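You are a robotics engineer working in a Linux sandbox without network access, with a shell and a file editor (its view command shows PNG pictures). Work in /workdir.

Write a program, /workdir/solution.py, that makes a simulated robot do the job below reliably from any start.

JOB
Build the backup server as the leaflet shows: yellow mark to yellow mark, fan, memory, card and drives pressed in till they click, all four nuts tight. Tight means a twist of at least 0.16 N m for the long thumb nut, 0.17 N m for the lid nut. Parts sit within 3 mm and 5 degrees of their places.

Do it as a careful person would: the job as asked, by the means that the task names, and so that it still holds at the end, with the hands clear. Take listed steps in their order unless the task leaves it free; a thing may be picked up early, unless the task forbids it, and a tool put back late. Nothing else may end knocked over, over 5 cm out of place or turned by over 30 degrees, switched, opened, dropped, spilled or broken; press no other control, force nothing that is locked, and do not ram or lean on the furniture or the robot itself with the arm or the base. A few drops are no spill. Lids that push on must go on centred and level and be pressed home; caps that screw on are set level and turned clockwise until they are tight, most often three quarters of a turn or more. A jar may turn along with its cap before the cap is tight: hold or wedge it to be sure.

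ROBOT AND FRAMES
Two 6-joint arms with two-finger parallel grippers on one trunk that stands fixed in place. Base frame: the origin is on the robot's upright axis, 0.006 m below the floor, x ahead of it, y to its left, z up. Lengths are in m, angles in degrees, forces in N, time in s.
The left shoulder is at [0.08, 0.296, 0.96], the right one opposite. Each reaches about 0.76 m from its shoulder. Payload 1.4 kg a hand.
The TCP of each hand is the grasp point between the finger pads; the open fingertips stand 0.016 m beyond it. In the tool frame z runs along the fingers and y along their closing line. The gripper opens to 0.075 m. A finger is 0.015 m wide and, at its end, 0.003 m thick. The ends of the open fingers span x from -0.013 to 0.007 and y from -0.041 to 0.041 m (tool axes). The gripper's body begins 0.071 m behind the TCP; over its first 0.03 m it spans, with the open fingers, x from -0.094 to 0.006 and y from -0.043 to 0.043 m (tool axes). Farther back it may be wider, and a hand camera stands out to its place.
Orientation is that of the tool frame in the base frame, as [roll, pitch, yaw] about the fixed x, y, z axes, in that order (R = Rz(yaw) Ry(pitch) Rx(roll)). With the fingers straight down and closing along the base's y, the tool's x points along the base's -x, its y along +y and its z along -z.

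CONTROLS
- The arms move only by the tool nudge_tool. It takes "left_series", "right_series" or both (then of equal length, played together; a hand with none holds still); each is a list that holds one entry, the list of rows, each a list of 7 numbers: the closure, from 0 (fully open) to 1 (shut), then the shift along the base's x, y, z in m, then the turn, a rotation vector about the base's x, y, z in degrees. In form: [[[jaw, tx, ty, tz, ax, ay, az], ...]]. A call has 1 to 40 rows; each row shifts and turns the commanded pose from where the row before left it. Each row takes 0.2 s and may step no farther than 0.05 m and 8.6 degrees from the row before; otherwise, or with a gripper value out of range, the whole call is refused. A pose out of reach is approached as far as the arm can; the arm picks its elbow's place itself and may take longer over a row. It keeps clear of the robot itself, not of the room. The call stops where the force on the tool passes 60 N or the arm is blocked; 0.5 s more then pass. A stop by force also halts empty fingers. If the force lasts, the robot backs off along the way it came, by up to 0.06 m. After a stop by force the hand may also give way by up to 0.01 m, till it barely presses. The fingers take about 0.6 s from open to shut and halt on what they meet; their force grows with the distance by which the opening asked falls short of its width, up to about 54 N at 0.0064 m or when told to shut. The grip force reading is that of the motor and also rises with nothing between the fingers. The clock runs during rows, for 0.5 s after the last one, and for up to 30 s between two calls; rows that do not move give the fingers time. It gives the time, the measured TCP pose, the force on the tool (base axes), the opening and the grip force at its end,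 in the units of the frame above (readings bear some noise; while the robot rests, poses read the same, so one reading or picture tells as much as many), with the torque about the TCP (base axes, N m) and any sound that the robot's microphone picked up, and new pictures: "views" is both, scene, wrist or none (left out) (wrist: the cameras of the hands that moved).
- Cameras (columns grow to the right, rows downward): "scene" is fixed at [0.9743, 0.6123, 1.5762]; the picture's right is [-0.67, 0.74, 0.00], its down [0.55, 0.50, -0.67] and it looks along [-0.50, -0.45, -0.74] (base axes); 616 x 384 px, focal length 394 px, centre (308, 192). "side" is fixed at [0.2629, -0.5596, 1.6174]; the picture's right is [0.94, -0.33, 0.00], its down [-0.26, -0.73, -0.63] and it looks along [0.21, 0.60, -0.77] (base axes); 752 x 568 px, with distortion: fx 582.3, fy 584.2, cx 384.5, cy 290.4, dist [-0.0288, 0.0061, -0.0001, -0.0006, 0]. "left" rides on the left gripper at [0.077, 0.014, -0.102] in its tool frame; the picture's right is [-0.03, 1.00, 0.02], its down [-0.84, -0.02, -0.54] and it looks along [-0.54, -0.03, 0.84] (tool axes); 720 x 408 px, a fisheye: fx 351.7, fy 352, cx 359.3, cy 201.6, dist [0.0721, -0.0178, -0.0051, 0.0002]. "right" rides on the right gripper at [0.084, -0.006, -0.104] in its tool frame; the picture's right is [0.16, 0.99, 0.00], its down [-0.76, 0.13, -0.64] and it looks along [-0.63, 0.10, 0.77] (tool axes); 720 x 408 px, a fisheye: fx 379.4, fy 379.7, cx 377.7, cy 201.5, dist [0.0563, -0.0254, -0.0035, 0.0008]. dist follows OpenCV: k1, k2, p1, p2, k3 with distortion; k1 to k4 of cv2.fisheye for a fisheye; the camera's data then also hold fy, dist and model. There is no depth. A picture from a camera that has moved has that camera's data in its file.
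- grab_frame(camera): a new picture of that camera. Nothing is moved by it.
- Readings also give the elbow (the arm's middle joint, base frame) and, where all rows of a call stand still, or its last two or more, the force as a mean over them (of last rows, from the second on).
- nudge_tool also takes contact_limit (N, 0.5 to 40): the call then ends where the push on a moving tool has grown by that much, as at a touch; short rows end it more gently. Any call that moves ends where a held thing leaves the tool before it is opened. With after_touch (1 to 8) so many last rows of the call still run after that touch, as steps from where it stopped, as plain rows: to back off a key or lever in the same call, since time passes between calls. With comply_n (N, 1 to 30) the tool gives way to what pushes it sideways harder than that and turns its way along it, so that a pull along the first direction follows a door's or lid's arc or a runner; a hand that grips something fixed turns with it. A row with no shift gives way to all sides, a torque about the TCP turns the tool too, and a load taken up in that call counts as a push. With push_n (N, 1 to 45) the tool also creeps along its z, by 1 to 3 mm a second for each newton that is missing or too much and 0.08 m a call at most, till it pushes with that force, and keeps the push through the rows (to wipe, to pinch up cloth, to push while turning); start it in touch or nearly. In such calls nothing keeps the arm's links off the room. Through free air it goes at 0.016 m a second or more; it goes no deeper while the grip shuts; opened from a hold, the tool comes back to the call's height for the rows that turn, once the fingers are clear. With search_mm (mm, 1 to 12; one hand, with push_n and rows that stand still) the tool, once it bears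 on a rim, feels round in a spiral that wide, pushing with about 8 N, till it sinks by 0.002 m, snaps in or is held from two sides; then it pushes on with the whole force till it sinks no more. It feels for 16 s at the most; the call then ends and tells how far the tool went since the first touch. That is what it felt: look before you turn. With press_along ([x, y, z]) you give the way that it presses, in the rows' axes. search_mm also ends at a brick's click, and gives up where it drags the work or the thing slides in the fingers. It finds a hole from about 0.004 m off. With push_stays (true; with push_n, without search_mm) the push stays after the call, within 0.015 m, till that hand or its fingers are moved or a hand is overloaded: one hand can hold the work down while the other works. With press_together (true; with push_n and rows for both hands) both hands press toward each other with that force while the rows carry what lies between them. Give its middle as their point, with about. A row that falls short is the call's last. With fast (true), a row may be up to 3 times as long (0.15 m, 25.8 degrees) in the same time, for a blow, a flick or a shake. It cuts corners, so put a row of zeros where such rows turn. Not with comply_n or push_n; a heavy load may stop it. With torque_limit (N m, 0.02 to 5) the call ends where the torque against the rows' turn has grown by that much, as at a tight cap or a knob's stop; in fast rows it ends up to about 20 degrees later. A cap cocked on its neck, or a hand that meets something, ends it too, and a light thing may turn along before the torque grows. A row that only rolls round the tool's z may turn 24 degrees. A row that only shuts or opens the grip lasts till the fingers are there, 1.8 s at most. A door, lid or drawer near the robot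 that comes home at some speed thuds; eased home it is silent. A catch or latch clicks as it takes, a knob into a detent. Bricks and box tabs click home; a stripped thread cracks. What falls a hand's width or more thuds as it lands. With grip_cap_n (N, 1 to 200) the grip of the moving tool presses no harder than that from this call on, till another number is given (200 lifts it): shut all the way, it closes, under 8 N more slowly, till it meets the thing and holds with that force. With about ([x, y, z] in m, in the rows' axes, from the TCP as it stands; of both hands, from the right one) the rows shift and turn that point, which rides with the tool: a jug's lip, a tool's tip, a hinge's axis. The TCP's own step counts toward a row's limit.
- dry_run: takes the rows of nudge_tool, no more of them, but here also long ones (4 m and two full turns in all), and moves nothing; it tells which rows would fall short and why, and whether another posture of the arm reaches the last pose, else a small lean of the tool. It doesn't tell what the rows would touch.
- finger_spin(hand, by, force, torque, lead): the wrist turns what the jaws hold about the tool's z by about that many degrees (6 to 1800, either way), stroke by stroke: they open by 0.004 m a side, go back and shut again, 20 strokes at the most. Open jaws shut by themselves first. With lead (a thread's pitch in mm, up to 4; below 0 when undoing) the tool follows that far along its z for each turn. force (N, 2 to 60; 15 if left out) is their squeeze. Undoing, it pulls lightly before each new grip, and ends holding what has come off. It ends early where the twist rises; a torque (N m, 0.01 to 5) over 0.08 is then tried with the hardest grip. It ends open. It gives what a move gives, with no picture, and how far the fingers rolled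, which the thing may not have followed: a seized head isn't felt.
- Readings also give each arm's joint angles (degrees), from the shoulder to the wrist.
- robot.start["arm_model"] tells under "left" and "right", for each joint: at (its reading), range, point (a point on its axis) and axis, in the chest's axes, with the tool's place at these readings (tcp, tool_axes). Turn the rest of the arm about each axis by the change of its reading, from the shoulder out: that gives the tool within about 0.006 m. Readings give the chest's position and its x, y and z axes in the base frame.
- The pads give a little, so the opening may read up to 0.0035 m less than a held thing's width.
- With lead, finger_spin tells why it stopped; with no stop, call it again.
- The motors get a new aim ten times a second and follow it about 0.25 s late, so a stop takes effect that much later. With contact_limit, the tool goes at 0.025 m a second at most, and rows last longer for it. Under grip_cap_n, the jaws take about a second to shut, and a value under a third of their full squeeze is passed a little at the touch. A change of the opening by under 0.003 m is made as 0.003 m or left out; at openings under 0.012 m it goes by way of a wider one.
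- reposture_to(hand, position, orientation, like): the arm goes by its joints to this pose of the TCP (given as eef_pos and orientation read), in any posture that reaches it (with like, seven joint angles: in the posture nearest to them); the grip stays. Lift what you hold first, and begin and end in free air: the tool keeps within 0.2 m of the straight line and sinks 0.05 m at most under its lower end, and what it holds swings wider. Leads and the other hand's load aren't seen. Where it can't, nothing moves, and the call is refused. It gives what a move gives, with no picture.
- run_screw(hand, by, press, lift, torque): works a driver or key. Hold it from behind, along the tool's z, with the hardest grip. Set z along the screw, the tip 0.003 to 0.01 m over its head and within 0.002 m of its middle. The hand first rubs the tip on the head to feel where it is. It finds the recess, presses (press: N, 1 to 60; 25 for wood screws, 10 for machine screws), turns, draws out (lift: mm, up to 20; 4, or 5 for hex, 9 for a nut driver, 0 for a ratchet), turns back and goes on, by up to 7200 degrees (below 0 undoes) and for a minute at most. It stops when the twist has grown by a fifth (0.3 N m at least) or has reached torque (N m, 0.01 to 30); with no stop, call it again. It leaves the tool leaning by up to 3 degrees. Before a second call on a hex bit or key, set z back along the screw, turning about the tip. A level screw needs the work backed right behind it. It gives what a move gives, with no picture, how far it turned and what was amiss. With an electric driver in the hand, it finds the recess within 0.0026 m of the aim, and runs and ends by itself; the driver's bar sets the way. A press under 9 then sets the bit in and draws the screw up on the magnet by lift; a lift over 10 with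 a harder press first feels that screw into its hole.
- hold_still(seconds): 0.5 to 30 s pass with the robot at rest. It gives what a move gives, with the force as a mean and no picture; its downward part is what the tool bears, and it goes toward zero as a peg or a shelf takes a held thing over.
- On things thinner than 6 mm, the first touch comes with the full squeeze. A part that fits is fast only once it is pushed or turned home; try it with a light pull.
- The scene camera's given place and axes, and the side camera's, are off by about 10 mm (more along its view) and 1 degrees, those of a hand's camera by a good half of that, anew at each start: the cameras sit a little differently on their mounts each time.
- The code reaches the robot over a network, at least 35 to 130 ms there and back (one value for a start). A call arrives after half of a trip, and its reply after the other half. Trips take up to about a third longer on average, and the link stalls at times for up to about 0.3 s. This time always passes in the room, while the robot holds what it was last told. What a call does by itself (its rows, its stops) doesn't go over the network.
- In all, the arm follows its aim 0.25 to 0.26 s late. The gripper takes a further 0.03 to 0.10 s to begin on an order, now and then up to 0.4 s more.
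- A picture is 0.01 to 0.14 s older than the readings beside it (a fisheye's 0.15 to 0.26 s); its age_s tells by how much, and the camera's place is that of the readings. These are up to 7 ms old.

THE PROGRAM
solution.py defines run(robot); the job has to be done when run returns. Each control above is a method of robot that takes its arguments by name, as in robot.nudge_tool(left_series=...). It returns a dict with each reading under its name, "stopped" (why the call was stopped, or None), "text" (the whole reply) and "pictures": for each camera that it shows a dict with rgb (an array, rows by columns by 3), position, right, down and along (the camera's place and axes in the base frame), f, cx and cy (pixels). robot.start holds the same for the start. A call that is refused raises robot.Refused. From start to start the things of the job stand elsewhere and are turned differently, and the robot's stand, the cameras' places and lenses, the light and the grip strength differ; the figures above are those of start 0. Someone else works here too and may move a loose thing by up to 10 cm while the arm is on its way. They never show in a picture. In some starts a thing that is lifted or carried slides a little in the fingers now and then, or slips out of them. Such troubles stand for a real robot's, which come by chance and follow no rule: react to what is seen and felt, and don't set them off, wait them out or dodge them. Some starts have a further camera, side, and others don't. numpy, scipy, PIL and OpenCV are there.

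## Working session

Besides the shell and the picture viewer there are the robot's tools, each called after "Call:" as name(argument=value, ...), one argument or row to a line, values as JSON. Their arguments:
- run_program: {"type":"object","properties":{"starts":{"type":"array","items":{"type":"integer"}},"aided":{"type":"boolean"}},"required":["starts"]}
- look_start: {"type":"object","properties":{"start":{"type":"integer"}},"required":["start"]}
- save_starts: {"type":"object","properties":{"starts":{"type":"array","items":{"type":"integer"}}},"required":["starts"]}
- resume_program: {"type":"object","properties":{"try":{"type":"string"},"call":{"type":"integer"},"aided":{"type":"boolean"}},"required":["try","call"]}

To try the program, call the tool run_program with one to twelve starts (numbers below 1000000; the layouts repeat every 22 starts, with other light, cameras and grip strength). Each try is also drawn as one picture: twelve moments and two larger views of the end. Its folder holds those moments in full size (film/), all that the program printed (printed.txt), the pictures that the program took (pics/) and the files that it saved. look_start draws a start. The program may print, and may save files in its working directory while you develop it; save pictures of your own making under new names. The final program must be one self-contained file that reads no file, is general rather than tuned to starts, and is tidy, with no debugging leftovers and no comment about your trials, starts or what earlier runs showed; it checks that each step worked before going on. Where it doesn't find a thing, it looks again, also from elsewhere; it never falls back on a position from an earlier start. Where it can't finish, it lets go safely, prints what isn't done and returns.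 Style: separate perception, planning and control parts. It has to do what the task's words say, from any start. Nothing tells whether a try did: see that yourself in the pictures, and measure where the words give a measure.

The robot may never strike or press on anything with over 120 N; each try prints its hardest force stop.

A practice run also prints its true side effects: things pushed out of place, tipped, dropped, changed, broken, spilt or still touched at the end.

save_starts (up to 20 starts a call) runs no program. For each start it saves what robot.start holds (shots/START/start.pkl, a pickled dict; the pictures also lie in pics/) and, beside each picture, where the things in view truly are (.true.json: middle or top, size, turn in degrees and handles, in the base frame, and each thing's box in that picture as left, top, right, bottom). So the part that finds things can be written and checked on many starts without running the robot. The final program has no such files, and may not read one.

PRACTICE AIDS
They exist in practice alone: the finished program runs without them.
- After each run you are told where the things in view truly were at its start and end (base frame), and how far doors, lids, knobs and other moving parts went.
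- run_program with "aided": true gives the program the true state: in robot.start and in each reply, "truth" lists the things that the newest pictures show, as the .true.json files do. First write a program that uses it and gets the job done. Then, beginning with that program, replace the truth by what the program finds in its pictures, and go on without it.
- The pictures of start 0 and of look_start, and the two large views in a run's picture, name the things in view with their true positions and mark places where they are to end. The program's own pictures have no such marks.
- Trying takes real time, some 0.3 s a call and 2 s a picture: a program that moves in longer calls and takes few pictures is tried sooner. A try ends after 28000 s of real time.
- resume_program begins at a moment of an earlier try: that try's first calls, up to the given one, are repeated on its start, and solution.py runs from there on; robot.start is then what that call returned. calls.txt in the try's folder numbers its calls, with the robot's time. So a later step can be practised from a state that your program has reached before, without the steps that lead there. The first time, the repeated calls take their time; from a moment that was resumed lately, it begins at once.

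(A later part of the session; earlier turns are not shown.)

```bash
cd /workdir; cat src/a_*.py src/b_*.py src/c_*.py
```

```text
"""Builds the backup server with two arms, guided by the hand cameras."""

import itertools
import re
from collections import namedtuple
from contextlib import contextmanager, suppress
from functools import cached_property, lru_cache, partial, reduce

import cv2
import numpy as np
from scipy.ndimage import grey_erosion, map_coordinates
from scipy.spatial import ConvexHull
from scipy.spatial.transform import Rotation

# =============================================================================
# Geometry: poses are 4 x 4 matrices, lengths are in m, angles in degrees
# =============================================================================

MM = 0.001
X, Y, Z = np.eye(3)


def shift(x=0.0, y=0.0, z=0.0):
    pose = np.eye(4)
    pose[:3, 3] = x, y, z
    return pose


def turn(axis, degrees):
    """The turn about a unit axis by an angle, or by each of many."""
    x, y, z = axis
    skew = np.array([(0, -z, y, 0), (z, 0, -x, 0), (-y, x, 0, 0), (0, 0, 0, 0)])
    angles = np.radians(np.asarray(degrees, float)[..., None, None])
    return np.eye(4) + np.sin(angles) * skew + (1 - np.cos(angles)) * (skew @ skew)


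inverse = np.linalg.inv


def carry(pose, points):
    """The points, given in the axes of a pose (or of each of many), in the outer ones."""
    origin = pose[:3, 3] if pose.ndim == 2 else pose[..., None, :3, 3]
    return np.asarray(points) @ pose[..., :3, :3].swapaxes(-1, -2) + origin


def stepped(pose, step):
    """The pose shifted and turned about its own origin by a 6-vector (m, rad; outer axes)."""
    result = pose.copy()
    result[:3, :3] = cv2.Rodrigues(np.array(step[3:6], float))[0] @ pose[:3, :3]
    result[:3, 3] += step[:3]
    return result


def step_between(start, end):
    """The 6-vector that `stepped` needs to get from one pose to the other."""
    m = end[:3, :3] @ start[:3, :3].T
    spin = 0.5 * np.array([m[2, 1] - m[1, 2], m[0, 2] - m[2, 0], m[1, 0] - m[0, 1]])
    if np.trace(m) < 2.99999:
        spin = cv2.Rodrigues(m)[0][:, 0]
    return np.concatenate([end[:3, 3] - start[:3, 3], spin])


def steps_through(poses):
    return np.array([step_between(a, b) for a, b in zip(poses, poses[1:])])


def between(start, end, count):
    """So many poses in even steps from one pose (left out) to the other."""
    step = step_between(start, end)
    return np.array([stepped(start, step * (k + 1) / count) for k in range(count)])


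def turned_about(pose, point, axis, degrees):
    return shift(*point) @ turn(axis, degrees) @ shift(*-np.asarray(point)) @ pose


def norm(vectors):
    return np.sqrt(np.square(vectors).sum(-1))


def unit(vectors):
    return vectors / (norm(vectors)[..., None] + 1e-12)


def heading(vector):
    return np.degrees(np.arctan2(vector[1], vector[0]))


def angle_between(a, b):
    return np.degrees(np.arccos(np.clip(unit(a) @ unit(b), -1, 1)))


def wrapped(degrees):
    return (degrees + 180.0) % 360.0 - 180.0


def lever(offsets):
    """Matrices (3 x 6) that give the shift of points at these offsets from the origin of a step."""
    x, y, z = np.moveaxis(offsets, -1, 0)
    result = np.zeros(x.shape + (3, 6))
    result[..., :3] = np.eye(3)
    for row, column, value in (0, 4, z), (0, 5, -y), (1, 3, -z), (1, 5, x), (2, 3, y), (2, 4, -x):
        result[..., row, column] = value
    return result


def swung(offset):
    """The matrix that turns a step about one point into the same step about a point at this offset."""
    return np.vstack([lever(offset), np.eye(6)[3:]])


def step_axes(pose):
    """The matrix that turns a step from the pose's axes into the outer ones."""
    return np.kron(np.eye(2), pose[:3, :3])


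def doubt(millimetres, degrees):
    """The covariance of a step with these deviations, each given once or per axis."""
    return np.diag(np.square(np.r_[np.ones(3) * millimetres * MM, np.radians(np.ones(3) * degrees)]))


def pairs(*choices):
    return itertools.product(*choices)


def cheapest(options):
    """The option that begins with the least cost."""
    return min(options, key=lambda option: option[0])


def thinned(points, cell):
    return points[np.unique(np.floor(points / cell), axis=0, return_index=True)[1]]


SIDES = (1, -1)


class Solid:
    """A convex body of one colour, given by its corners in mm. A plain one shows no edges."""

    def __init__(self, corners, colour, plain=False, rounding=0.0):
        self.corners = np.array(corners, float) * MM
        self.colour = colour
        self.rounding = rounding * MM
        hull = ConvexHull(self.corners)
        self.planes = hull.equations[np.unique(hull.equations.round(7), axis=0, return_index=True)[1]]
        self.edges = []
        for face, others in enumerate([] if plain else hull.neighbors):
            for opposite, other in enumerate(others):
                normals = hull.equations[[face, other], :3]
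                if face < other and normals[0] @ normals[1] < 0.99999:
                    self.edges.append((self.corners[np.delete(hull.simplices[face], opposite)], normals))


def box(xs, ys, zs, colour, plain=False):
    """A box between the given bounds; a single number stands for that far to both sides."""
    bounds = [(-b, b) if np.isscalar(b) else b for b in (xs, ys, zs)]
    return Solid(list(pairs(*bounds)), colour, plain)


def prism(outline, zs, colour, plain=False, rounding=0.0):
    return Solid([(x, y, z) for z in zs for x, y in outline], colour, plain, rounding)


def cylinder(x, y, radius, zs, colour, plain=False):
    angles = np.linspace(0, 2 * np.pi, 24 if radius > 5 else 12, endpoint=False)
    return prism(list(zip(x + radius * np.cos(angles), y + radius * np.sin(angles))), zs, colour, plain, radius)


class Model:
    """A rigid set of solids, with points strung along its edges."""

    def __init__(self, solids, spacing=2.0):
        self.corners = np.vstack([s.corners for s in solids])
        self.corners = self.corners[ConvexHull(self.corners).vertices]
        self.low = np.array([s.corners.min(0) for s in solids], np.float32)
        self.high = np.array([s.corners.max(0) for s in solids], np.float32)
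        self.rounding = np.array([s.rounding for s in solids], np.float32)
        self.bulky = np.flatnonzero((self.high - self.low).min(1) > 0.5 * MM)
        self.middle = (self.low.min(0) + self.high.max(0)) / 2
        self.radius = norm(self.corners - self.middle).max()
        self.colours = np.array([s.colour for s in solids])
        most = max(len(s.planes) for s in solids)
        self.planes = np.array([np.resize(s.planes, (most, 4)) for s in solids], np.float32)
        rows = []
        for index, solid in enumerate(solids):
            for number, ((a, b), normals) in enumerate(solid.edges):
                count = int(norm(b - a) / (spacing * MM) + 0.8)
                line = 100 * index + (round(normals[:, 2].sum()) if solid.rounding else number)
                rows += [(a + (b - a) * (k + 0.5) / count, unit(b - a), normals, index, line) for k in range(count)]
        order = np.random.default_rng(0).permutation(len(rows))
        self.points, self.tangents, self.normals, self.owners, self.lines = (np.array(c)[order] for c in zip(*rows))

    def cast(self, origin, rays):
        """How far each ray runs to the first solid it meets (inf: none), and which that is."""
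        depth, which = np.full(len(rays), np.inf), np.zeros(len(rays), int)
        origin, rays = origin.astype(np.float32), rays.astype(np.float32)
        slowness = 1 / (rays + np.float32(1e-12))
        enter, leave = np.float32(0), np.float32(np.inf)
        for axis in range(3):
            a = slowness[:, axis, None] * (self.low[:, axis] - origin[axis])
            b = slowness[:, axis, None] * (self.high[:, axis] - origin[axis])
            enter, leave = np.maximum(enter, np.minimum(a, b)), np.minimum(leave, np.maximum(a, b))
        ray, solid = np.nonzero(enter <= leave)
        closing = np.einsum('npk,nk->np', self.planes[solid, :, :3], rays[ray]) + np.float32(1e-12)
        reach = -(self.planes[:, :, :3] @ origin + self.planes[:, :, 3])[solid] / closing
        enter = np.where(closing < 0, reach, 0).max(1)
        hits = np.flatnonzero((enter > 0) & (enter <= np.where(closing > 0, reach, np.inf).min(1)))
        hits = hits[np.argsort(-enter[hits])]
        depth[ray[hits]], which[ray[hits]] = enter[hits], solid[hits]
        return depth, which

    def distance(self, points, within):
        """How far points lie outside the solids' rounded boxes (below 0: inside), where that is near."""
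        order = np.argsort(points[:, 2])
        points = np.asfortranarray(points[order], np.float32)
        result = np.full(len(points), within, np.float32)
        near = ((self.low < points.max(0) + within) & (self.high > points.min(0) - within)).all(1)
        for index in self.bulky[near[self.bulky]]:
            low, high, rounding = self.low[index], self.high[index], self.rounding[index]
            lower = slice(np.searchsorted(points[:, 2], high[2] + np.float32(within)))
            x, y, z = np.maximum(low - points[lower], points[lower] - high).T
            x, y = x + rounding, y + rounding
            flat = np.where((x > 0) & (y > 0), np.hypot(x, y), np.maximum(x, y)) - rounding
            apart = np.where((flat > 0) & (z > 0), np.hypot(flat, z), np.maximum(flat, z))
            result[lower] = np.minimum(result[lower], apart)
        result[order] = result.copy()
        return result

    @cached_property
    def skin(self):
        """Points spread over the surface, the outermost corners among them."""
        cell = min(12 * MM, self.radius / 4)
        points = [self.points]
        for index in self.bulky[self.rounding[self.bulky] == 0]:
            spans = zip(self.low[index], self.high[index])
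            points.append(list(pairs(*(np.linspace(a, b, int((b - a) / cell) + 2) for a, b in spans))))
        points = np.vstack(points)
        points = points[self.distance(points, cell) > -0.5 * MM]
        return np.vstack([self.corners[::1 + len(self.corners) // 32], thinned(points, cell)])


# =============================================================================
# The things of the job: their shapes in mm at the nominal size, and their seats
# =============================================================================

BLACK, GREEN, YELLOW, GOLD, BRASS, STEEL, WHITE, RED, BLUE, PURPLE, GREY, FINGER, WOOD, TABLE, ROOM = range(15)
PALETTE = np.array([
    (30, 30, 32), (15, 75, 40), (170, 150, 25), (130, 105, 35), (100, 75, 20),
    (130, 130, 135), (165, 165, 160), (115, 15, 10), (15, 35, 90), (70, 45, 130),
    (95, 100, 110), (70, 70, 72), (110, 80, 45), (60, 80, 100), (80, 80, 80)], np.float32)

# A place where two fingers can hold a thing: its middle and the width there (mm), the closing line,
# how far the fingertips may reach past the middle (mm, best first), and how much worse than others it is.
Pinch = namedtuple('Pinch', 'middle width line bites cost', defaults=[0.0])
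FACES = np.array([np.eye(4), turn(Y, 90), turn(Y, -90), turn(X, 90), turn(X, -90), turn(X, 180)])


class Kind:
    """A sort of thing: its shape, the turns about z that leave it the same, and where it can be held."""

    def __init__(self, name, solids, twins=(0,), pinches=(), spacing=2.0):
        self.name = name
        self.model = Model(solids, spacing)
        self.twins = np.array([turn(Z, angle) for angle in twins])
        self.round = len(twins) > 4
        self.pinches = [Pinch(*pinch) for pinch in pinches]

    def apart(self, a, b):
        """The angle between two poses of such a thing, taking its twins as the same."""
        if self.round:
            return angle_between(a[:3, 2], b[:3, 2])
        cosines = (np.einsum('ij,nij->n', a[:3, :3], (b @ self.twins)[:, :3, :3]) - 1) / 2
        return np.degrees(np.arccos(np.clip(cosines.max(), -1, 1)))

    @cached_property
    def ways_to_lie(self):
        """The turns with which it can rest on a level top, every 15 degrees."""
        ways = []
        for face, yaw in pairs(FACES, range(0, 360, 15)):
            *base, height = np.ptp(carry(face, self.model.corners), axis=0)
            way = turn(Z, yaw) @ face
            if (face[2, 2] > 0.9 or height < 4 * min(base)) and all(self.apart(way, known) > 1 for known in ways):
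                ways.append(way)
        return ways


def corner_mark(x, y, legs, z):
    return prism([(x, y), (x + legs, y), (x, y + legs)], (z, z + 0.1), YELLOW)


def frame_solids():
    solids = [box(130, 98, (2, 7), BLACK), box((-114, 54), 75, (7, 11.4), BLACK), box((-114, 54), 75, (11.4, 12), GREEN),
              corner_mark(-56, -36, 14.2, 12), box((-42.35, 2.35), 22.35, (12, 18), BLACK),
              box((-36, -4), 16, (18, 18.1), GOLD), box((-107.1, -98.9), 20.3, (12, 19.1), BLACK)]
    for a in SIDES:
        solids += [box((-42.35, 2.35), (a * 19.3, a * 22.35), (18, 19.5), BLACK),
                   box((-20 + a * 19.3, -20 + a * 22.35), 19.3, (18, 19.5), BLACK),
                   cylinder(-20 + a * 44, 0, 4, (12, 22), STEEL), cylinder(-20 + a * 44, 0, 2.5, (22, 37.2), STEEL),
                   box((-86.8, 46.8), (a * 55.9, a * 64.1), (12, 19.1), BLACK),
                   box((-107, -99), (a * 20.3, a * 27.3), (12, 22.1), BLACK if a > 0 else YELLOW)]
    for a, b in pairs(SIDES, SIDES):
        solids += [cylinder(-20 + a * 56, b * 34, 3.9, (12, 19.9), STEEL),
                   box((-20 + a * 66.8, -20 + a * 73.7), (b * 56, b * 64), (12, 22.1), BLACK if a > 0 else YELLOW),
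                   cylinder(a * 120, b * 88, 4.9, (7, 96), BRASS),
                   cylinder(a * 120, b * 88, 2.45, (96, 109.6 if a == b else 103), STEEL)]
    for x, a in pairs((72, 102), SIDES):
        solids.append(box((x - 8, x + 8), (a * 50.5, a * 54), (7, 42), BLACK))
        solids += [box((x + b * 5.1, x + b * 8), (a * 42.2, a * 50.5), (7, 42), BLACK) for b in SIDES]
    return solids


def sink_solids():
    solids = [box(28, 28, (1, 21), STEEL)]
    for a in SIDES:
        solids += [box((a * 28, a * 53.6), 10.9, (1, 4.2), STEEL), cylinder(a * 44, 0, 3, (4.2, 4.3), BLACK),
                   box((a * 25.5, a * 28), 28, (21, 25), STEEL)]
        solids += [box((a * 15.3, a * 25.5), (b * 25.5, b * 28), (21, 25), STEEL) for b in SIDES]
    return solids


def fan_solids():
    solids = [box(24.9, 24.9, (0, 9), BLACK), cylinder(0, 0, 10.2, (14.7, 14.8), WHITE),
              cylinder(0, 0, 10.2, (9, 14.7), WHITE, plain=True)]
    for a in SIDES:
        solids += [box(24.9, (a * 23.3, a * 24.9), (9, 14.7), BLACK), box((a * 23.3, a * 24.9), 23.3, (9, 14.7), BLACK)]
    return solids


def lid_solids():
    solids = [box(130, 98, (0.9, 4), WHITE), box(45.3, 6.5, (17.8, 30), BLACK)]
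    for a in SIDES:
        solids.append(box((a * 34.5, a * 45.3), 5.6, (4, 17.8), BLACK))
        solids += [box((x - 1.75, x + 1.75), (a * 33.2, a * 76.8), (4, 4.1), BLACK, plain=abs(x) < 90) for x in range(-90, 91, 10)]
    return solids


def parts_board_solids():
    solids = [box(120, 150, (0, 8), WOOD), box((-95, -73), (-117, -95), (8, 16), WOOD, plain=True)]
< truncated lines 340-367 >
...-24), (16.1, 55), YELLOW)],
            pinches=[((0, 2, 44), 12, X, [11]), ((0, -33, 36), 14, X, [6], 1.5), ((0, -33, 35.5), 39, Z, [4], 2)],
            spacing=1.5)
DRIVE = Kind('backup drive', [box(4.75, 50.2, (0, 70), GREY), box(4.85, 35.2, (27.8, 53.3), WHITE),
                              box(4.85, 35.2, (53.3, 63.1), PURPLE)],
             (0, 180), [((0, y, 58), 9.5, X, [12, 4], abs(y) / 20) for y in (0, -36, 36)])
LID = Kind('server lid', lid_solids(), (0, 180), [((x, 0, 23), 13, Y, [11], abs(x) / 8) for x in (0, -36, 36)], spacing=4)
LID_NUT = Kind('lid nut', [cylinder(0, 0, 7.3, (0, 5), BRASS), cylinder(0, 0, 11, (5, 16.7), BRASS)],
               ANY_TURN, [((0, 0, 11), 22, Y, [6])], spacing=1.2)

# Where a part belongs in the frame (mm); how far above that it can first touch, and below which height it
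# has surely entered; whether it clicks; and, where it goes into a slot, the way from its middle to its end.
Seat = namedtuple('Seat', 'kind place depth entered clicks slot', defaults=[False, (0, 0, 0)])
SEATS = [Seat(PROCESSOR, (-20, 0, 18), 2.5, 5),
         Seat(SINK, (-20, 0, 22.4), 14.5, 10),
         *(Seat(THUMB_NUT, (-20 + a * 44, 0, 26.5), 11, 8.3) for a in SIDES),
         Seat(FAN, (-20, 0, 43.4), 4, 2.8, True),
         *(Seat(MEMORY, (-20, a * 60, 13.4), 8.6, 7.3, True, (66.5, 0, 0)) for a in SIDES),
         Seat(CARD, (-103, 0, 13.4), 8.6, 7.3, True, (0, 20, 0)),
         *(Seat(DRIVE, (x, 0, 12), 30, 24, True, (0, 50, 0)) for x in (72, 102)),
         Seat(LID, (0, 0, 96), 13, 3),
         *(Seat(LID_NUT, (a * 120, a * 88, 100), 9.6, 7.5) for a in SIDES)]
STAGES = COOLING, SLOTS, BAYS, CLOSING = SEATS[:5], SEATS[5:8], SEATS[8:10], SEATS[10:]

FULL_OPENING = 0.075
FINGER_REACH = 16 * MM
PADS, FINGERTIPS = 0.008 * Z, FINGER_REACH * Z
BLADE_CORNERS = np.array([(5.9, 0, 16), (-4.7, 0, 16), (-18.5, 0, 3.7)]) * MM


@lru_cache(maxsize=None)
def hand_model(side, opening):
    """The gripper in the tool's axes, at an opening in mm; the fingers alone show edges."""
    blade = [(5.9, -0.15, 16), (-4.7, -0.15, 16), (5.9, 2.75, 16), (-18.5, 0.35, 3.7),
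             (-66.7, 2.8, -55.5), (7.7, 2.8, -55), (7.7, 14.1, -55)]
    rib = [(7.4, 1.7, -15.1), (7.4, 7.75, -15.1), (7.7, 23.5, -53.8), (7.8, 23.5, -61.7),
           (7.8, 3.6, -61.7), (-28.7, 3.6, -61.9), (-28.7, 23.5, -61.9)]
    solids = [Solid([(x, a * (y + opening / 2), z) for x, y, z in corners], FINGER)
              for corners, a in pairs((blade, rib), SIDES)]
    rack = (side * (opening / 2 - 35), side * (opening / 2 + 23))
    return Model(solids + [box((-14, 8), rack, (-80, -62), FINGER, plain=True),
                           box((-94, 7), 43, (-101, -70), FINGER, plain=True),
                           box((-79, -9), 35, (-270, -101), FINGER, plain=True)])


# =============================================================================
# Perception: pictures, and models fitted to their edges
# =============================================================================

# Brightness, red against green and yellow against blue, from red, green and blue.
OPPONENT = np.array([(0.577, 0.577, 0.577), (1.4, -1.4, 0), (0.8, 0.8, -1.6)], np.float32)
FICKLE = np.isin(np.arange(len(PALETTE)), (STEEL, FINGER, ROOM))

Body = namedtuple('Body', 'model pose scale')
Outline = namedtuple('Outline', 'points lines pixels across colours share')
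Fit = namedtuple('Fit', 'pose information score share count')


class View:
    """One picture of a hand camera, with its fisheye lens. Bodies are given in the camera's axes."""

    def __init__(self, picture):
        self.rgb = picture['rgb']
        self.size = np.array(self.rgb.shape[1::-1])
        self.focal = np.array([picture['f'], picture.get('fy', picture['f'])])
        self.centre = np.array([picture['cx'], picture['cy']]) - 0.5
        self.angles = np.linspace(0, 1.45, 200)
        terms = sum(k * self.angles ** (2 * n + 2) for n, k in enumerate(picture['dist'][:4]))
        self.radii = np.maximum.accumulate(self.angles * (1 + terms))

    @cached_property
    def image(self):
        return cv2.transform(cv2.GaussianBlur(self.rgb.astype(np.float32), (0, 0), 0.7), OPPONENT)

    def project(self, points):
        off = norm(points[..., :2]) + 1e-12
        radius = np.interp(np.arctan2(off, points[..., 2]), self.angles, self.radii)
        return self.centre + self.focal * points[..., :2] * (radius / off)[..., None]

    def rays(self, pixels):
        flat = (pixels - self.centre) / self.focal
        radius = norm(flat) + 1e-12
        angle = np.interp(radius, self.radii, self.angles)
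        return np.concatenate([flat * (np.sin(angle) / radius)[..., None], np.cos(angle)[..., None]], -1)

    def inside(self, pixels, margin=2):
        framed = ((pixels > margin) & (pixels < self.size - 1 - margin)).all(-1)
        return framed & (norm(pixels - self.centre) < 355 - margin)

    def flow(self, points, origin):
        """How the points' pixels move (2 x 6 each) with a step about the origin."""
        slopes = (self.project(points[:, None] + 1e-5 * np.eye(3)) - self.project(points)[:, None]) / 1e-5
        return slopes.swapaxes(1, 2) @ lever(points - origin)

    def grid(self, stride):
        columns, rows = np.meshgrid(*(np.arange(stride / 2 - 0.5, n, stride) for n in self.size))
        return np.stack([columns, rows], -1)

    def covered(self, bodies, stride=6):
        """A mask of the pixels that show the bodies or lie right beside them."""
        grid = self.grid(stride)
        hit = np.isfinite(cast(bodies, self.rays(grid.reshape(-1, 2)))[0]).reshape(grid.shape[:2])
        return cv2.resize(hit.astype(np.float32), tuple(self.size)) > 0.1


def sample(image, pixels, outside=None):
    """The image's values at pixels (rows by columns by 2), interpolated."""
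    border = dict(borderMode=cv2.BORDER_REPLICATE) if outside is None else dict(borderValue=(outside,) * 4)
    return cv2.remap(image, pixels.astype(np.float32, copy=False), None, cv2.INTER_LINEAR, **border)


def cast(bodies, rays):
    """Depth, colour, body and solid that each ray from the origin meets first."""
    depth, colour = np.full(len(rays), np.inf), np.full(len(rays), ROOM)
    owner, solid = np.full(len(rays), -1), np.zeros(len(rays), int)
    for index, (model, pose, scale) in enumerate(bodies):
        middle = carry(pose, model.middle * scale)
        near = np.flatnonzero(middle @ middle - np.maximum(rays @ middle, 0) ** 2 < (model.radius * scale) ** 2)
        if len(near):
            reach, which = model.cast(-pose[:3, 3] @ pose[:3, :3] / scale, rays[near] @ pose[:3, :3])
            first = reach * scale < depth[near]
            near, which = near[first], which[first]
            depth[near], colour[near], owner[near], solid[near] = reach[first] * scale, model.colours[which], index, which
    return depth, colour, owner, solid


def ground(bodies, points):
    """The height of the bodies' topmost surface over or under each point."""
    eye = np.array([0.5, 0, 20])
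    rays = unit(points.reshape(-1, 3) - eye)
    depth = cast([body._replace(pose=shift(*-eye) @ body.pose) for body in bodies], rays)[0]
    return np.maximum(eye[2] + depth * rays[:, 2], 0).reshape(points.shape[:-1])


def outline(view, body, others, most, offsets, margin=4, creases=False):
    """Points on the body's visible edges, and the colours that belong at these pixel offsets across them."""
    model, pose, scale = body
    eye = -pose[:3, 3] @ pose[:3, :3] / scale
    facing = np.einsum('nfk,nk->nf', model.normals, eye - model.points) > 0
    sharp = creases & (np.einsum('nk,nk->n', model.normals[:, 0], model.normals[:, 1]) < 0.5)
    chosen = np.flatnonzero(facing.any(1) & (sharp | ~facing.all(1)))
    inside = view.inside(view.project(carry(pose, model.points[chosen] * scale)), margin)
    chosen = chosen[inside][:most]
    points = carry(pose, model.points[chosen] * scale)
    pixels = view.project(points)
    across = unit(view.project(points + 1e-4 * model.tangents[chosen] @ pose[:3, :3].T) - pixels)[:, ::-1] * (1, -1)
    out = view.project(points + 1e-4 * model.normals[chosen].sum(1) @ pose[:3, :3].T) - pixels
    across *= np.where((across * out).sum(1) < 0, -1, 1)[:, None]
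    steps = np.outer(offsets, (-1, 1))
    rays = view.rays(pixels + steps[:, :, None, None] * across)
    depth, colour, owner, solid = (a.reshape(rays.shape[:3]) for a in cast([body] + others, rays.reshape(-1, 3)))
    own = ((owner[0] == 0) & (solid[0] == model.owners[chosen])).any(0)
    hidden = (depth[0] < norm(points) - 8 * MM) & ((owner[0] != 0) | (solid[0] != model.owners[chosen]))
    folded = creases & (facing[chosen].all(1) | (abs(np.minimum(depth[0, 0], 9) - depth[0, 1]) > 8 * MM))
    shown = own & ~hidden.any(0) & (folded | (colour[0, 0] != colour[0, 1]))
    share = inside.mean() * (1 - (hidden & (owner[0] != 0)).any(0).sum() / max(len(chosen), 1))
    chosen = chosen[shown]
    return Outline(model.points[chosen] * scale, model.lines[chosen], pixels[shown], across[shown], colour[:, :, shown], share)


def expected_change(colours):
    """The direction in which the colour changes across edges, and where it can't be told."""
    change = (PALETTE[colours[1]] - PALETTE[colours[0]]) @ OPPONENT.T
    return unit(change), FICKLE[colours].any(0) | (norm(change) < 45)


def likeness(image, pixels, reach, colours):
    """How much the image looks like the expected edges (0 to 1), for each row of trial pixels."""
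    change = sample(image, pixels + reach, np.nan) - sample(image, pixels - reach, np.nan)
    direction, unknown = expected_change(colours)
    size = np.sqrt(np.einsum('tnk,tnk->tn', change, change))
    along = np.where(unknown, 0.85 * size, np.einsum('tnk,nk->tn', change, direction))
    agreement = np.nan_to_num(np.maximum(along / (size + 8), 0), nan=0.5)
    return np.square(agreement) @ balance(colours)


def balance(colours):
    """Weights for edge points, summing to 1, that let the rarer pairs of colours count for more."""
    pair = colours.min(0) * len(PALETTE) + colours.max(0)
    weights = (colours[0] != colours[1]) / np.sqrt(np.bincount(pair)[pair] + 0.05 * len(pair))
    return (weights / (weights.sum() + 1e-9)).astype(np.float32)


def rough_fit(view, body, others, hand, covariance):
    """The pose, within its doubt, at which the body's edges look best, found by narrowing random trials."""
    offsets = (1.5, 2.5, 4, 6.5, 10)
    edges = outline(view, body, others, 260, offsets, margin=-25)
    if len(edges.pixels) < 12:
        return body.pose
    root = np.linalg.cholesky(covariance)
    flow = view.flow(carry(body.pose, edges.points), body.pose[:3, 3]).reshape(-1, 6) @ root
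    spreads, modes = np.linalg.svd(flow / np.sqrt(len(edges.pixels)), full_matrices=False)[1:]
    if spreads[0] < 1.5:
        return body.pose
    flow = (modes @ flow.T).astype(np.float32)
    random = np.random.default_rng(0)
    best = np.zeros((1, 6))
    first = np.searchsorted(offsets[:-1], min(spreads[0] / 2, edges.pixels.std(0).max() / 2))
    for level in [*range(first, -1, -1), 0]:
        scatter = np.minimum(1.0, offsets[level] / spreads) if len(best) > 1 else 1.3
        count = int(np.clip(np.prod(1 + spreads / offsets[level]) * 25, 200, 3000)) if len(best) == 1 else 300
        trials = np.vstack([best, np.resize(best, (count, 6)) + scatter * random.standard_normal((count, 6))])
        pixels = edges.pixels.astype(np.float32) + (trials.astype(np.float32) @ flow).reshape(len(trials), -1, 2)
        reach = (offsets[level] * edges.across).astype(np.float32)
        scores = likeness(hand, pixels, reach, edges.colours[level]) - 0.002 * np.square(trials).sum(1)
        best = trials[np.argsort(-scores)[:15]]
    return stepped(body.pose, root @ (best[0] @ modes))


def nearest_edges(view, edges, reach):
    """For each outline point the offset (px) of the likeliest edge across it, and whether there is one."""
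    steps = np.arange(-reach - 2, reach + 3.0)
    lines = edges.pixels[:, None] + edges.across[:, None] * steps[:, None]
    along = 1.5 * edges.across[:, None, ::-1] * (1, -1)
    profiles = sum(sample(view.image, lines + k * along) for k in (-1, 0, 1)) / 3
    slopes = (profiles[:, 2:] - profiles[:, :-2]) / 2
    direction, unknown = expected_change(edges.colours[0])
    size = norm(slopes)
    before, here, after = size[:, :-2], size[:, 1:-1], size[:, 2:]
    fitting = unknown[:, None] | (np.einsum('nsk,nk->ns', slopes[:, 1:-1], direction) > 0.3 * here)
    merit = ((here >= after) & (here > before) & (here > 2.5) & fitting) * np.sqrt(here)
    best = np.arange(len(size)), (merit * np.exp(-np.square(steps[2:-2] / reach))).argmax(1)
    fraction = 0.5 * (before - after)[best] / ((before + after - 2 * here)[best] - 1e-9)
    lighter = slopes[:, 1:-1, 0][best] / (here[best] + 1e-9)
    return steps[2:-2][best[1]] + np.clip(fraction, -0.5, 0.5), merit[best] > 0, lighter


def fine_fit(view, body, others, expected, covariance):
    """Draws the body onto the nearest edges.

    Further unknowns take up the glow of light into dark, and how far the edges, all together and each
    by itself, lie from where the model has them.
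    """
    pose = body.pose
    slack = 0.3 * MM * view.focal[0] / norm(carry(pose, body.model.middle))
    for reach in 4 + int(slack), 2 + int(slack):
        edges = outline(view, body._replace(pose=pose), others, 700, (1.2, 2.5), creases=True)
        clean = (edges.colours[0] == edges.colours[1]).all(0)
        if clean.sum() < 12:
            return Fit(pose, np.zeros((6, 6)), 0.0, 0.0, 0)
        edges = Outline(*(a[clean] for a in edges[:4]), edges.colours[:, :, clean], edges.share)
        offsets, found, lighter = nearest_edges(view, edges, reach)
        slopes = np.einsum('nk,nkj->nj', edges.across, view.flow(carry(pose, edges.points), pose[:3, 3]))
        lines = edges.lines[:, None] == np.unique(edges.lines)
        slopes = np.c_[slopes, 0.25 * lighter, np.full(len(found), slack), lines * np.hypot(slack, 0.15)]
        prior, so_far, step = np.eye(slopes.shape[1]), np.zeros(slopes.shape[1]), np.zeros(slopes.shape[1])
        prior[:6, :6], so_far[:6] = inverse(covariance), step_between(expected, pose)
        for tolerance in np.geomspace(reach * 0.6, np.hypot(0.8, slack), 6):
            misses = offsets - slopes[:, :8] @ step[:8]
            weights = found / np.square(1 + np.square(misses / tolerance)) / 0.7 ** 2
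            information = slopes.T @ (slopes * weights[:, None]) + prior
            step = np.linalg.solve(information, slopes.T @ (weights * offsets) - prior @ so_far)
        pose = stepped(pose, step)
    information = inverse(inverse(information)[:6, :6]) - prior[:6, :6]
    score = (found & (abs(offsets - slopes[:, :8] @ step[:8]) < np.hypot(1.0, slack))) @ balance(edges.colours[0])
    return Fit(pose, information, float(score), edges.share, int((np.diff(edges.colours[0], axis=0) != 0).sum()))
```

```bash
cd /workdir; cat src/d_*.py src/e_*.py
```

```text
# =============================================================================
# Perception: what is believed of the arms and the things, and how surely
# =============================================================================

class Belief:
    """An extended Kalman filter over unknowns that each take up their share of a step."""

    def __init__(self):
        self.covariance = np.zeros((0, 0))
        self.unknowns = []

    def __len__(self):
        return len(self.covariance)

    def add(self, unknown, covariance):
        slots = slice(len(self), len(self) + len(covariance))
        self.covariance = np.pad(self.covariance, (0, len(covariance)))
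        self.covariance[slots, slots] = covariance
        self.unknowns.append(unknown)
        return slots

    def move(self, step):
        for unknown in self.unknowns:
            unknown.move(step[unknown.slots])

    def doubt(self, slopes):
        return slopes @ self.covariance @ slopes.T

    def fuse(self, measure, information, rounds=1):
        """Takes in a measurement; `measure()` gives what is unexplained of it, and its slopes."""
        done = np.zeros(len(self))
        for _ in range(rounds):
            miss, slopes = measure()
            trust = information @ inverse(np.eye(len(miss)) + self.doubt(slopes) @ information)
            gain = self.covariance @ slopes.T @ trust
            step = gain @ (miss + slopes @ done)
            self.move(step - done)
            done = step
        self.covariance -= gain @ (slopes @ self.covariance)
        self.covariance = (self.covariance + self.covariance.T) / 2

    @contextmanager
    def on_trial(self):
        """Forgets afterwards what is learnt meanwhile."""
        covariance, states = self.covariance.copy(), [dict(vars(unknown)) for unknown in self.unknowns]
        yield
        self.covariance = covariance
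        for unknown, state in zip(self.unknowns, states):
            vars(unknown).update(state)

    def restate(self, slots, slopes, covariance):
        """Makes the error in these slots the given mix of all errors, plus a new one."""
        self.covariance[slots] = slopes @ self.covariance
        self.covariance[:, slots] = self.covariance @ slopes.T
        self.covariance[slots, slots] += covariance


class Numbers:
    """Plain unknown numbers."""

    def __init__(self, belief, values, deviations):
        self.values = np.array(values, float)
        self.slots = belief.add(self, np.diag(np.square(deviations)))

    def move(self, step):
        self.values = self.values + step


class Node:
    """An unknown pose that rides on its parent."""

    def __init__(self, belief, parent, local, covariance):
        self.belief, self.parent, self.local = belief, parent, local
        self.slots = belief.add(self, covariance)

    def move(self, step):
        self.local = stepped(self.local, step)

    @property
    def base(self):
        return self.parent.pose if self.parent else np.eye(4)

    @property
    def pose(self):
        return self.base @ self.local

    def slopes(self, point):
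        """How a point riding on this node shifts and turns (base axes) with each unknown."""
        slopes = self.parent.slopes(point) if self.parent else np.zeros((6, len(self.belief)))
        slopes[:, self.slots] = swung(point - self.pose[:3, 3]) @ step_axes(self.base)
        return slopes

    def ride_on(self, parent, covariance):
        """Goes over to another parent where it is, give or take the covariance (that parent's axes)."""
        pose = self.pose
        slopes = step_axes(parent.pose).T @ (self.slopes(pose[:3, 3]) - parent.slopes(pose[:3, 3]))
        self.belief.restate(self.slots, slopes, covariance)
        self.parent, self.local = parent, inverse(parent.pose) @ pose

    def put(self, parent, pose, covariance):
        """Forgets what was known, and starts from this pose."""
        self.belief.restate(self.slots, np.zeros((6, len(self.belief))), covariance)
        self.parent, self.local = parent, inverse(parent.pose) @ pose

    def loosen(self, covariance):
        self.belief.covariance[self.slots, self.slots] += covariance


UPPER_ARM, FOREARM, WRIST = 0.264, float(np.hypot(0.245, 0.06)), 0.074
LINKS = (shift(), Z), (shift(0.02), Y), (shift(z=UPPER_ARM), Y), (shift(z=FOREARM), Y), (shift(z=WRIST), X), (shift(), Z)
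FLANGE_TO_TOOL = np.array([0.044, 0, 0.1662])
JOINT_LOW = np.array([-69, -60, 8, -74, -88, -117.5])
JOINT_HIGH = np.array([69, 115, 150, 101.5, 88, 117.5])
BACKLASH = np.array([0.12, 0.02, 0.02, 0.035, 0.045, 0.03])


class Linkage:
    """An arm's joints: the angles that the motors read, and by how much the true ones differ."""

    def __init__(self, belief, side):
        self.belief = belief
        self.root = np.array([0.06, 0.3 * side, 0.9599])
        self.tilt = Numbers(belief, [0, -0.8], [0.15, 0.4])
        self.offsets = Numbers(belief, [0, 0.8, 0.3, 0, 0, 0], [1.3, 0.8, 0.8, 2.5, 2, 2.5])
        self.sag = Numbers(belief, [0, 1, 0.8, 4, 4, 0], [0, 1, 1.5, 1.2, 1.8, 1])
        self.angles = self.slack = np.zeros(6)
        self.read(self.angles)

    def read(self, angles):
        self.slack = np.clip(self.slack + self.angles - angles, -BACKLASH, BACKLASH)
        self.angles = angles
        self.levers = self.weight_levers(angles)
        self.known = None, None

    @property
    def mount(self):
        """How the whole arm is tilted about its root."""
        return stepped(shift(*self.root), np.radians([0, 0, 0, *self.tilt.values, 0])) @ shift(*-self.root)

    def forward(self, angles, mount=np.eye(4)):
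        """The tool's pose at these angles (or at each row of them), and each joint's place and axis."""
        pose, joints = mount @ shift(*self.root), []
        for (link, axis), angle in zip(LINKS, angles.T):
            pose = pose @ link @ turn(axis, angle)
            joints.append((pose[..., :3, 3], pose[..., :3, :3] @ axis))
        return pose @ shift(*FLANGE_TO_TOOL), np.array(joints)

    def backward(self, poses):
        """The angles for a pose, or for each of many; the elbow's goes below 0 where it is out of reach."""
        axes = poses[..., :3, :3]
        x, y, z = np.moveaxis(poses[..., :3, 3] - axes @ FLANGE_TO_TOOL - self.root, -1, 0)
        swing = np.arctan2(y, x)
        outward = np.cos(swing) * axes[..., 0, 2] + np.sin(swing) * axes[..., 1, 2]
        sideways = np.cos(swing)[..., None] * axes[..., 1, :] - np.sin(swing)[..., None] * axes[..., 0, :]
        pitch = np.arctan2(outward, axes[..., 2, 2]) % (2 * np.pi)
        out, up = np.hypot(x, y) - 0.02 - WRIST * np.sin(pitch), z - WRIST * np.cos(pitch)
        cosine = (out ** 2 + up ** 2 - UPPER_ARM ** 2 - FOREARM ** 2) / (2 * UPPER_ARM * FOREARM)
        elbow = np.arccos(np.clip(cosine, -1, 1))
        shoulder = np.arctan2(out, up) - np.arctan2(FOREARM * np.sin(elbow), UPPER_ARM + FOREARM * np.cos(elbow))
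        return np.degrees(np.stack([swing, shoulder, elbow - np.maximum(cosine - 1, 0), pitch - shoulder - elbow,
                                    -np.arcsin(np.clip(sideways[..., 2], -1, 1)),
                                    np.arctan2(sideways[..., 0], sideways[..., 1])], -1))

    @staticmethod
    def weight_levers(angles):
        """The lever (m) of the hand's weight about each joint, less its usual one."""
        _, shoulder, elbow, wrist, lean, roll = np.moveaxis(np.radians(angles), -1, 0)
        hand = (WRIST + 0.08 * np.cos(lean)) * np.sin(shoulder + elbow + wrist)
        forearm = FOREARM * np.sin(shoulder + elbow) + 0.6 * hand
        whole = UPPER_ARM * np.sin(shoulder) + 0.7 * forearm
        return np.stack([0 * roll, whole - 0.35, forearm - 0.25, hand, -0.08 * np.sin(lean), 0 * roll], -1)

    def angles_for(self, poses):
        """The readings at which the tool truly has these poses."""
        angles = self.backward(inverse(self.mount) @ poses) - self.offsets.values
        return angles - self.sag.values * self.weight_levers(angles)

    def truly(self, angles):
        """The tool's true pose at these readings, and each joint's place and axis."""
        return self.forward(angles + self.offsets.values + self.sag.values * self.weight_levers(angles), self.mount)

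    def chain(self):
        if self.known[0] is not self.offsets.values:
            self.known = self.offsets.values, self.truly(self.angles + self.slack)
        return self.known[1]

    @property
    def pose(self):
        return self.chain()[0]

    def twists(self, point):
        """How a point riding on the tool shifts and turns for a degree of each joint."""
        places, axes = self.chain()[1].swapaxes(0, 1)
        return np.radians(np.c_[np.cross(axes, point - places), axes].T)

    def slopes(self, point):
        slopes = np.zeros((6, len(self.belief)))
        slopes[:, self.tilt.slots] = np.radians(swung(point - self.root)[:, 3:5])
        slopes[:, self.offsets.slots] = self.twists(point)
        slopes[:, self.sag.slots] = slopes[:, self.offsets.slots] * self.levers
        return slopes


def read_pose(reply, name):
    roll, pitch, yaw = reply[name + '_orientation']
    return shift(*reply[name + '_eef_pos']) @ turn(Z, yaw) @ turn(Y, pitch) @ turn(X, roll)


class Arm:
    """One arm: its linkage, the tool with its play, and the camera on it."""

    PLAY = np.array([0.11, 0.07, 0.07, 0.12, 0.14, 0.14])

    def __init__(self, belief, name, start):
        self.belief, self.name = belief, name
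        self.side = 1 if name == 'left' else -1
        self.linkage = Linkage(belief, self.side)
        self.tool = Node(belief, self.linkage, np.eye(4), doubt(0, 0))
        picture, camera = start['pictures'][name], np.eye(4)
        u, _, v = np.linalg.svd(np.array([picture['right'], picture['down'], picture['along']]).T)
        camera[:3, :3], camera[:3, 3] = u @ v, picture['position']
        mount = inverse(read_pose(start, name)) @ camera
        self.camera = Node(belief, self.tool, mount, step_axes(mount) @ doubt((4, 4, 8), 0.5) @ step_axes(mount).T)
        self.reading, self.load = np.eye(4), None
        self.read(start)

    def read(self, reply):
        """Takes new readings. The farther the arm has gone, the less is left known of its play."""
        reading = read_pose(reply, self.name)
        step = step_between(self.reading, reading)
        self.reading, self.opening = reading, reply[self.name + '_grip_width']
        self.force, self.torque = np.array(reply[self.name + '_ft_force']), np.array(reply[self.name + '_wrist_torque'])
        self.linkage.read(self.linkage.backward(reading))
        travel = norm(step[:3]) + 0.15 * norm(step[3:])
        kept = np.exp(-travel / 0.06)
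        twists = step_axes(self.linkage.pose).T @ self.linkage.twists(reading[:3, 3]) * self.PLAY
        fresh = (1 - kept ** 2) * (twists @ twists.T + doubt(0.4, 0)) + min(1, travel / MM) * doubt(0.25, 0.1)
        self.belief.restate(self.tool.slots, kept * np.eye(len(self.belief))[self.tool.slots], fresh)
        self.tool.local = stepped(np.eye(4), kept * step_between(np.eye(4), self.tool.local))

    def slip(self, share):
        """The doubt of the load's pose after a share of a usual slip between the pads; a round one may also skew."""
        about_pads, skew = swung(self.load.local[:3, 3] - PADS), 4 if self.load.kind.round else 0.6
        return share ** 2 * about_pads @ doubt((3, 0.3, 3), (skew, 5, skew)) @ about_pads.T

    def body(self):
        return Body(hand_model(self.side, round(self.opening / MM)), self.tool.pose, 1.0)


class Thing(Node):
    """A thing on the table, in a hand or in the server."""

    def __init__(self, belief, kind, size):
        super().__init__(belief, None, np.eye(4), doubt(0, 0))
        self.kind, self.size = kind, size

    @property
    def found(self):
        return self.parent is not None

    @property
    def scale(self):
        return self.size.values[0]

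    @property
    def middle(self):
        return carry(self.pose, self.kind.model.middle * self.scale)

    def body(self):
        return Body(self.kind.model, self.pose, self.scale)


# =============================================================================
# Perception: keeping track of the scene
# =============================================================================

TABLE_TOP = Model([box((-12, 1000), 1100, (-100, 0), TABLE)], spacing=500)
LEAFLET = Model([box((x, x + 50), 215, (0, min(x + 55, 285)), WHITE) for x in range(0, 350, 50)], spacing=500)

# How far a thing may have slid unnoticed, by what bears it.
ON_TABLE, AT_REST = doubt((10, 10, 0), (0, 0, 4)), doubt((9, 9, 2), (4, 4, 8))
IN_SEAT = doubt(3, 4)


class Scene:
    """The arms, the table and the things of the job, kept up to date from readings and pictures."""

    def __init__(self, start):
        self.belief = Belief()
        self.arms = [Arm(self.belief, name, start) for name in ('left', 'right')]
        self.size = Numbers(self.belief, [1.0], [0.045])
        self.table = Node(self.belief, None, shift(z=0.74), doubt((0, 0, 12), 0))
        self.frame = Thing(self.belief, FRAME, self.size)
        self.board = Thing(self.belief, PARTS_BOARD, self.size)
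        self.lid_board = Thing(self.belief, LID_BOARD, Numbers(self.belief, [1.0], [0.045]))
        self.parts = [Thing(self.belief, seat.kind, self.size) for seat in SEATS]
        self.things = [self.frame, self.board, self.lid_board] + self.parts
        self.sink, self.lid = (part for part in self.parts if part.kind in (SINK, LID))
        self.edge, self.leaflet = shift(0.11), shift(2)
        self.false_finds = []
        self.random, self.variety = np.random.default_rng(0), 0.0

    @property
    def scale(self):
        return self.size.values[0]

    def read(self, reply):
        for arm in self.arms:
            arm.read(reply)

    def varied(self, costs):
        """Costs with some chance added, so that what has failed is next tried in another way."""
        return costs + self.variety * self.random.random(np.shape(costs))

    def other(self, arm):
        return self.arms[arm is self.arms[0]]

    def bodies(self, without=()):
        """The table and what is known to be on it or in the hands."""
        things = [thing for thing in self.things if thing.found and thing not in without]
        return [thing.body() for thing in things] + [self.leaflet_body(), Body(TABLE_TOP, self.table.pose @ self.edge, 1.0)]

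    def leaflet_body(self):
        return Body(LEAFLET, self.table.pose @ self.leaflet, 1.0)

    def overhang(self, points):
        """How far points lie beyond the table's near edge."""
        return (self.edge[:3, 3] - points) @ self.edge[:3, 0]

    def clashes(self, thing):
        """Whether a thing would take up much of the same room as something else."""
        def share_inside(a, b):
            points = carry(inverse(b.pose) @ a.pose, a.model.skin * a.scale) / b.scale
            return np.mean(b.model.distance(points, 0.01) < 2 * MM)

        own, others = thing.body(), [other.body() for other in [self.frame] + self.parts if other.found and other is not thing]
        shares = [max(share_inside(own, other), share_inside(other, own)) for other in others]
        pierced = FRAME.model.distance(carry(inverse(self.frame.pose), [thing.middle]) / self.scale, 0.01)[0] < MM
        return max(shares + [share_inside(own, self.leaflet_body())]) > 0.3 or thing.kind.round and pierced

    def lose(self, part):
        """Has a part looked for anew, by preference elsewhere."""
        self.false_finds.append((part.kind, part.pose[:3, 3]))
        part.parent = None

    def loose_parts(self):
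        return [part for part in self.parts if part.parent in (self.table, self.board)]

    def bearer(self, point):
        """What bears a loose part at a point: the parts board, or else the table."""
        half = PARTS_BOARD.model.corners.max(0) * self.scale - 0.004
        return self.board if self.board.found and (abs(carry(inverse(self.board.pose), point)) < half)[:2].all() else self.table

    def riders(self, thing):
        return [part for part in self.parts if part.parent is thing]

    def landmarks(self):
        """The frame, and the topmost of the large parts built into it."""
        return [self.frame] + [part for part in (self.sink, self.lid) if part.parent is self.frame][-1:]

    def landmarks_near(self, point):
        things = self.frame, self.board, self.lid_board, self.lid
        return [thing for thing in things if thing.parent is self.table and norm(thing.middle - point) < 0.25]

    def seat_pose(self, seat):
        """Where a part belongs. The fan's seat goes with the heat sink, which has some play."""
        place = shift(*np.array(seat.place) * MM * self.scale)
        if seat.kind is FAN and self.sink.parent is self.frame:
            place = shift(*self.sink.local[:2, 3], place[2, 3]) @ turn(Z, heading(self.sink.local[:, 0]))
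        return self.frame.pose @ place


class Sight:
    """A picture just taken by an arm's camera, to be compared with the scene."""

    def __init__(self, scene, arm, picture):
        self.scene, self.arm, self.view = scene, arm, View(picture)

    def as_seen(self, bodies):
        to_camera = inverse(self.arm.camera.pose)
        return [body._replace(pose=to_camera @ body.pose) for body in bodies]

    @property
    def hands(self):
        return self.as_seen([arm.body() for arm in self.scene.arms])

    @cached_property
    def past_hands(self):
        """The picture, blanked where the hands are in the way."""
        return np.where(self.view.covered(self.hands)[..., None], np.float32(np.nan), self.view.image)

    def expected(self, stride):
        """The depth and the colour that the known things would give the picture."""
        rays = self.view.rays(self.view.grid(stride))
        depth, colours = cast(self.as_seen(self.scene.bodies()) + self.hands, rays.reshape(-1, 3))[:2]
        return depth.astype(np.float32).reshape(rays.shape[:2]), colours.reshape(rays.shape[:2])

    def relative(self, node, scaled):
        """A node's pose in the camera's axes, and how its look changes with each unknown."""
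        camera, origin = self.arm.camera, node.pose[:3, 3]
        pose = inverse(camera.pose) @ node.pose
        slopes = step_axes(camera.pose).T @ (node.slopes(origin) - camera.slopes(origin))
        if scaled:
            slopes[:3, node.size.slots] = -pose[:3, 3:] / node.scale
        return pose, slopes

    def believe(self, node, fit, error, scaled=True):
        """Takes a fit into the belief; the error is that of the model."""
        scale = node.scale if scaled else 1

        def measure():
            pose, slopes = self.relative(node, scaled)
            pose[:3, 3] *= scale / node.scale if scaled else 1
            return step_between(pose, fit.pose), slopes

        information = fit.information @ inverse(np.eye(6) + error @ fit.information)
        self.scene.belief.fuse(measure, information, rounds=3 if norm(measure()[0][:3]) > 4 * MM else 1)

    def fit_fingers(self):
        """Learns how the camera sits on the hand."""
        error = doubt(0.4, 0.15)
        covariance = self.scene.belief.doubt(self.relative(self.arm.tool, False)[1]) + error
        hand, = self.as_seen([self.arm.body()])
        start = rough_fit(self.view, hand, [], self.view.image, covariance)
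        fit = fine_fit(self.view, hand._replace(pose=start), [], hand.pose, covariance)
        if fit.score > 0.65:
            self.believe(self.arm.tool, fit, error, scaled=False)
        return fit

    def model_error(self, thing):
        """How far a fit may be off because edges lie a little otherwise than modelled: most of all in depth."""
        middle, radius = carry(inverse(self.arm.camera.pose), thing.middle), thing.kind.model.radius
        blur = (0.2 * MM + 0.0007 * norm(middle)) / radius
        return doubt(0.2, np.degrees(0.6 * blur)) + np.pad(np.outer(middle, middle) * blur ** 2, (0, 3))

    def fit(self, thing, leeway=None):
        """Looks for a thing near where it is believed to be, or a leeway (its parent's axes) farther."""
        covariance = self.scene.belief.doubt(self.relative(thing, True)[1]) + doubt(0.3, 0.2)
        if leeway is not None:
            axes = step_axes(inverse(self.arm.camera.pose) @ thing.base)
            covariance = covariance + axes @ leeway @ axes.T
        body, *others, table = self.as_seen([thing.body()] + self.scene.bodies(without=[thing]))
        others.append(table._replace(pose=table.pose @ shift(z=-0.03)))
        start = rough_fit(self.view, body, others, self.past_hands, covariance)
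        return fine_fit(self.view, body._replace(pose=start), others + self.hands, body.pose, covariance + self.model_error(thing))

    def take(self, thing, fit):
        """Believes a fit that is good enough, and tells whether it was. A black thing shows few of its edges."""
        good = fit.score > (0.36 if thing.kind is FAN else 0.5)
        if good:
            self.believe(thing, fit, self.model_error(thing))
        return good


def match(sights, thing, leeway=None):
    """How well a thing can be fitted to the pictures, counting each by how much of it shows."""
    fits = [sight.fit(thing, leeway) for sight in sights]
    return np.average([0.5] + [fit.score for fit in fits], weights=[10] + [min(fit.count, 100) for fit in fits])


def catch_slip(sights, arm):
    """Tries the load slid and swung far between the pads, and keeps that if it looks clearly better."""
    thing, local = arm.load, arm.load.local
    trials = [(-match(sights, thing, arm.slip(1)) - 0.1, local)]
    slips = (0, 0), (0, 0.012), *pairs((-36, -24, -12, 12, 24, 36), [0])
    for swing, slide in slips if trials[0][0] > -0.85 else []:
        thing.local = shift(*slide * arm.tool.pose[2, :3] * (-1, 0, -1)) @ turned_about(local, PADS, Y, swing)
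        trials.append((-match(sights, thing, arm.slip(1.5 if swing else 3)), thing.local))
    thing.local = cheapest([(-0.55, local)] + trials)[1]
    if thing.local is not local:
        thing.loosen(arm.slip(2))


def track(sights, thing):
    """Brings a thing's pose up to date, and tells whether it was seen. It may have slid on what bears it."""
    scene = sights[0].scene
    leeway = IN_SEAT if thing.parent is scene.frame else AT_REST if thing in scene.parts else ON_TABLE
    for arm in scene.arms:
        if arm.load is thing:
            catch_slip(sights, arm)
            leeway = arm.slip(1)
    fits = [(sight.fit(thing, leeway), sight.fit(thing), sight) for sight in sights]
    if any(moved.score > max(fit.score, 0.53) + 0.07 and moved.count > max(0.7 * fit.count, 25) for moved, fit, _ in fits):
        thing.loosen(leeway)
    fits.sort(key=lambda row: -row[0].score * min(row[0].count, 100))
    return any([sight.take(thing, sight.fit(thing)) for *_, sight in fits])
```

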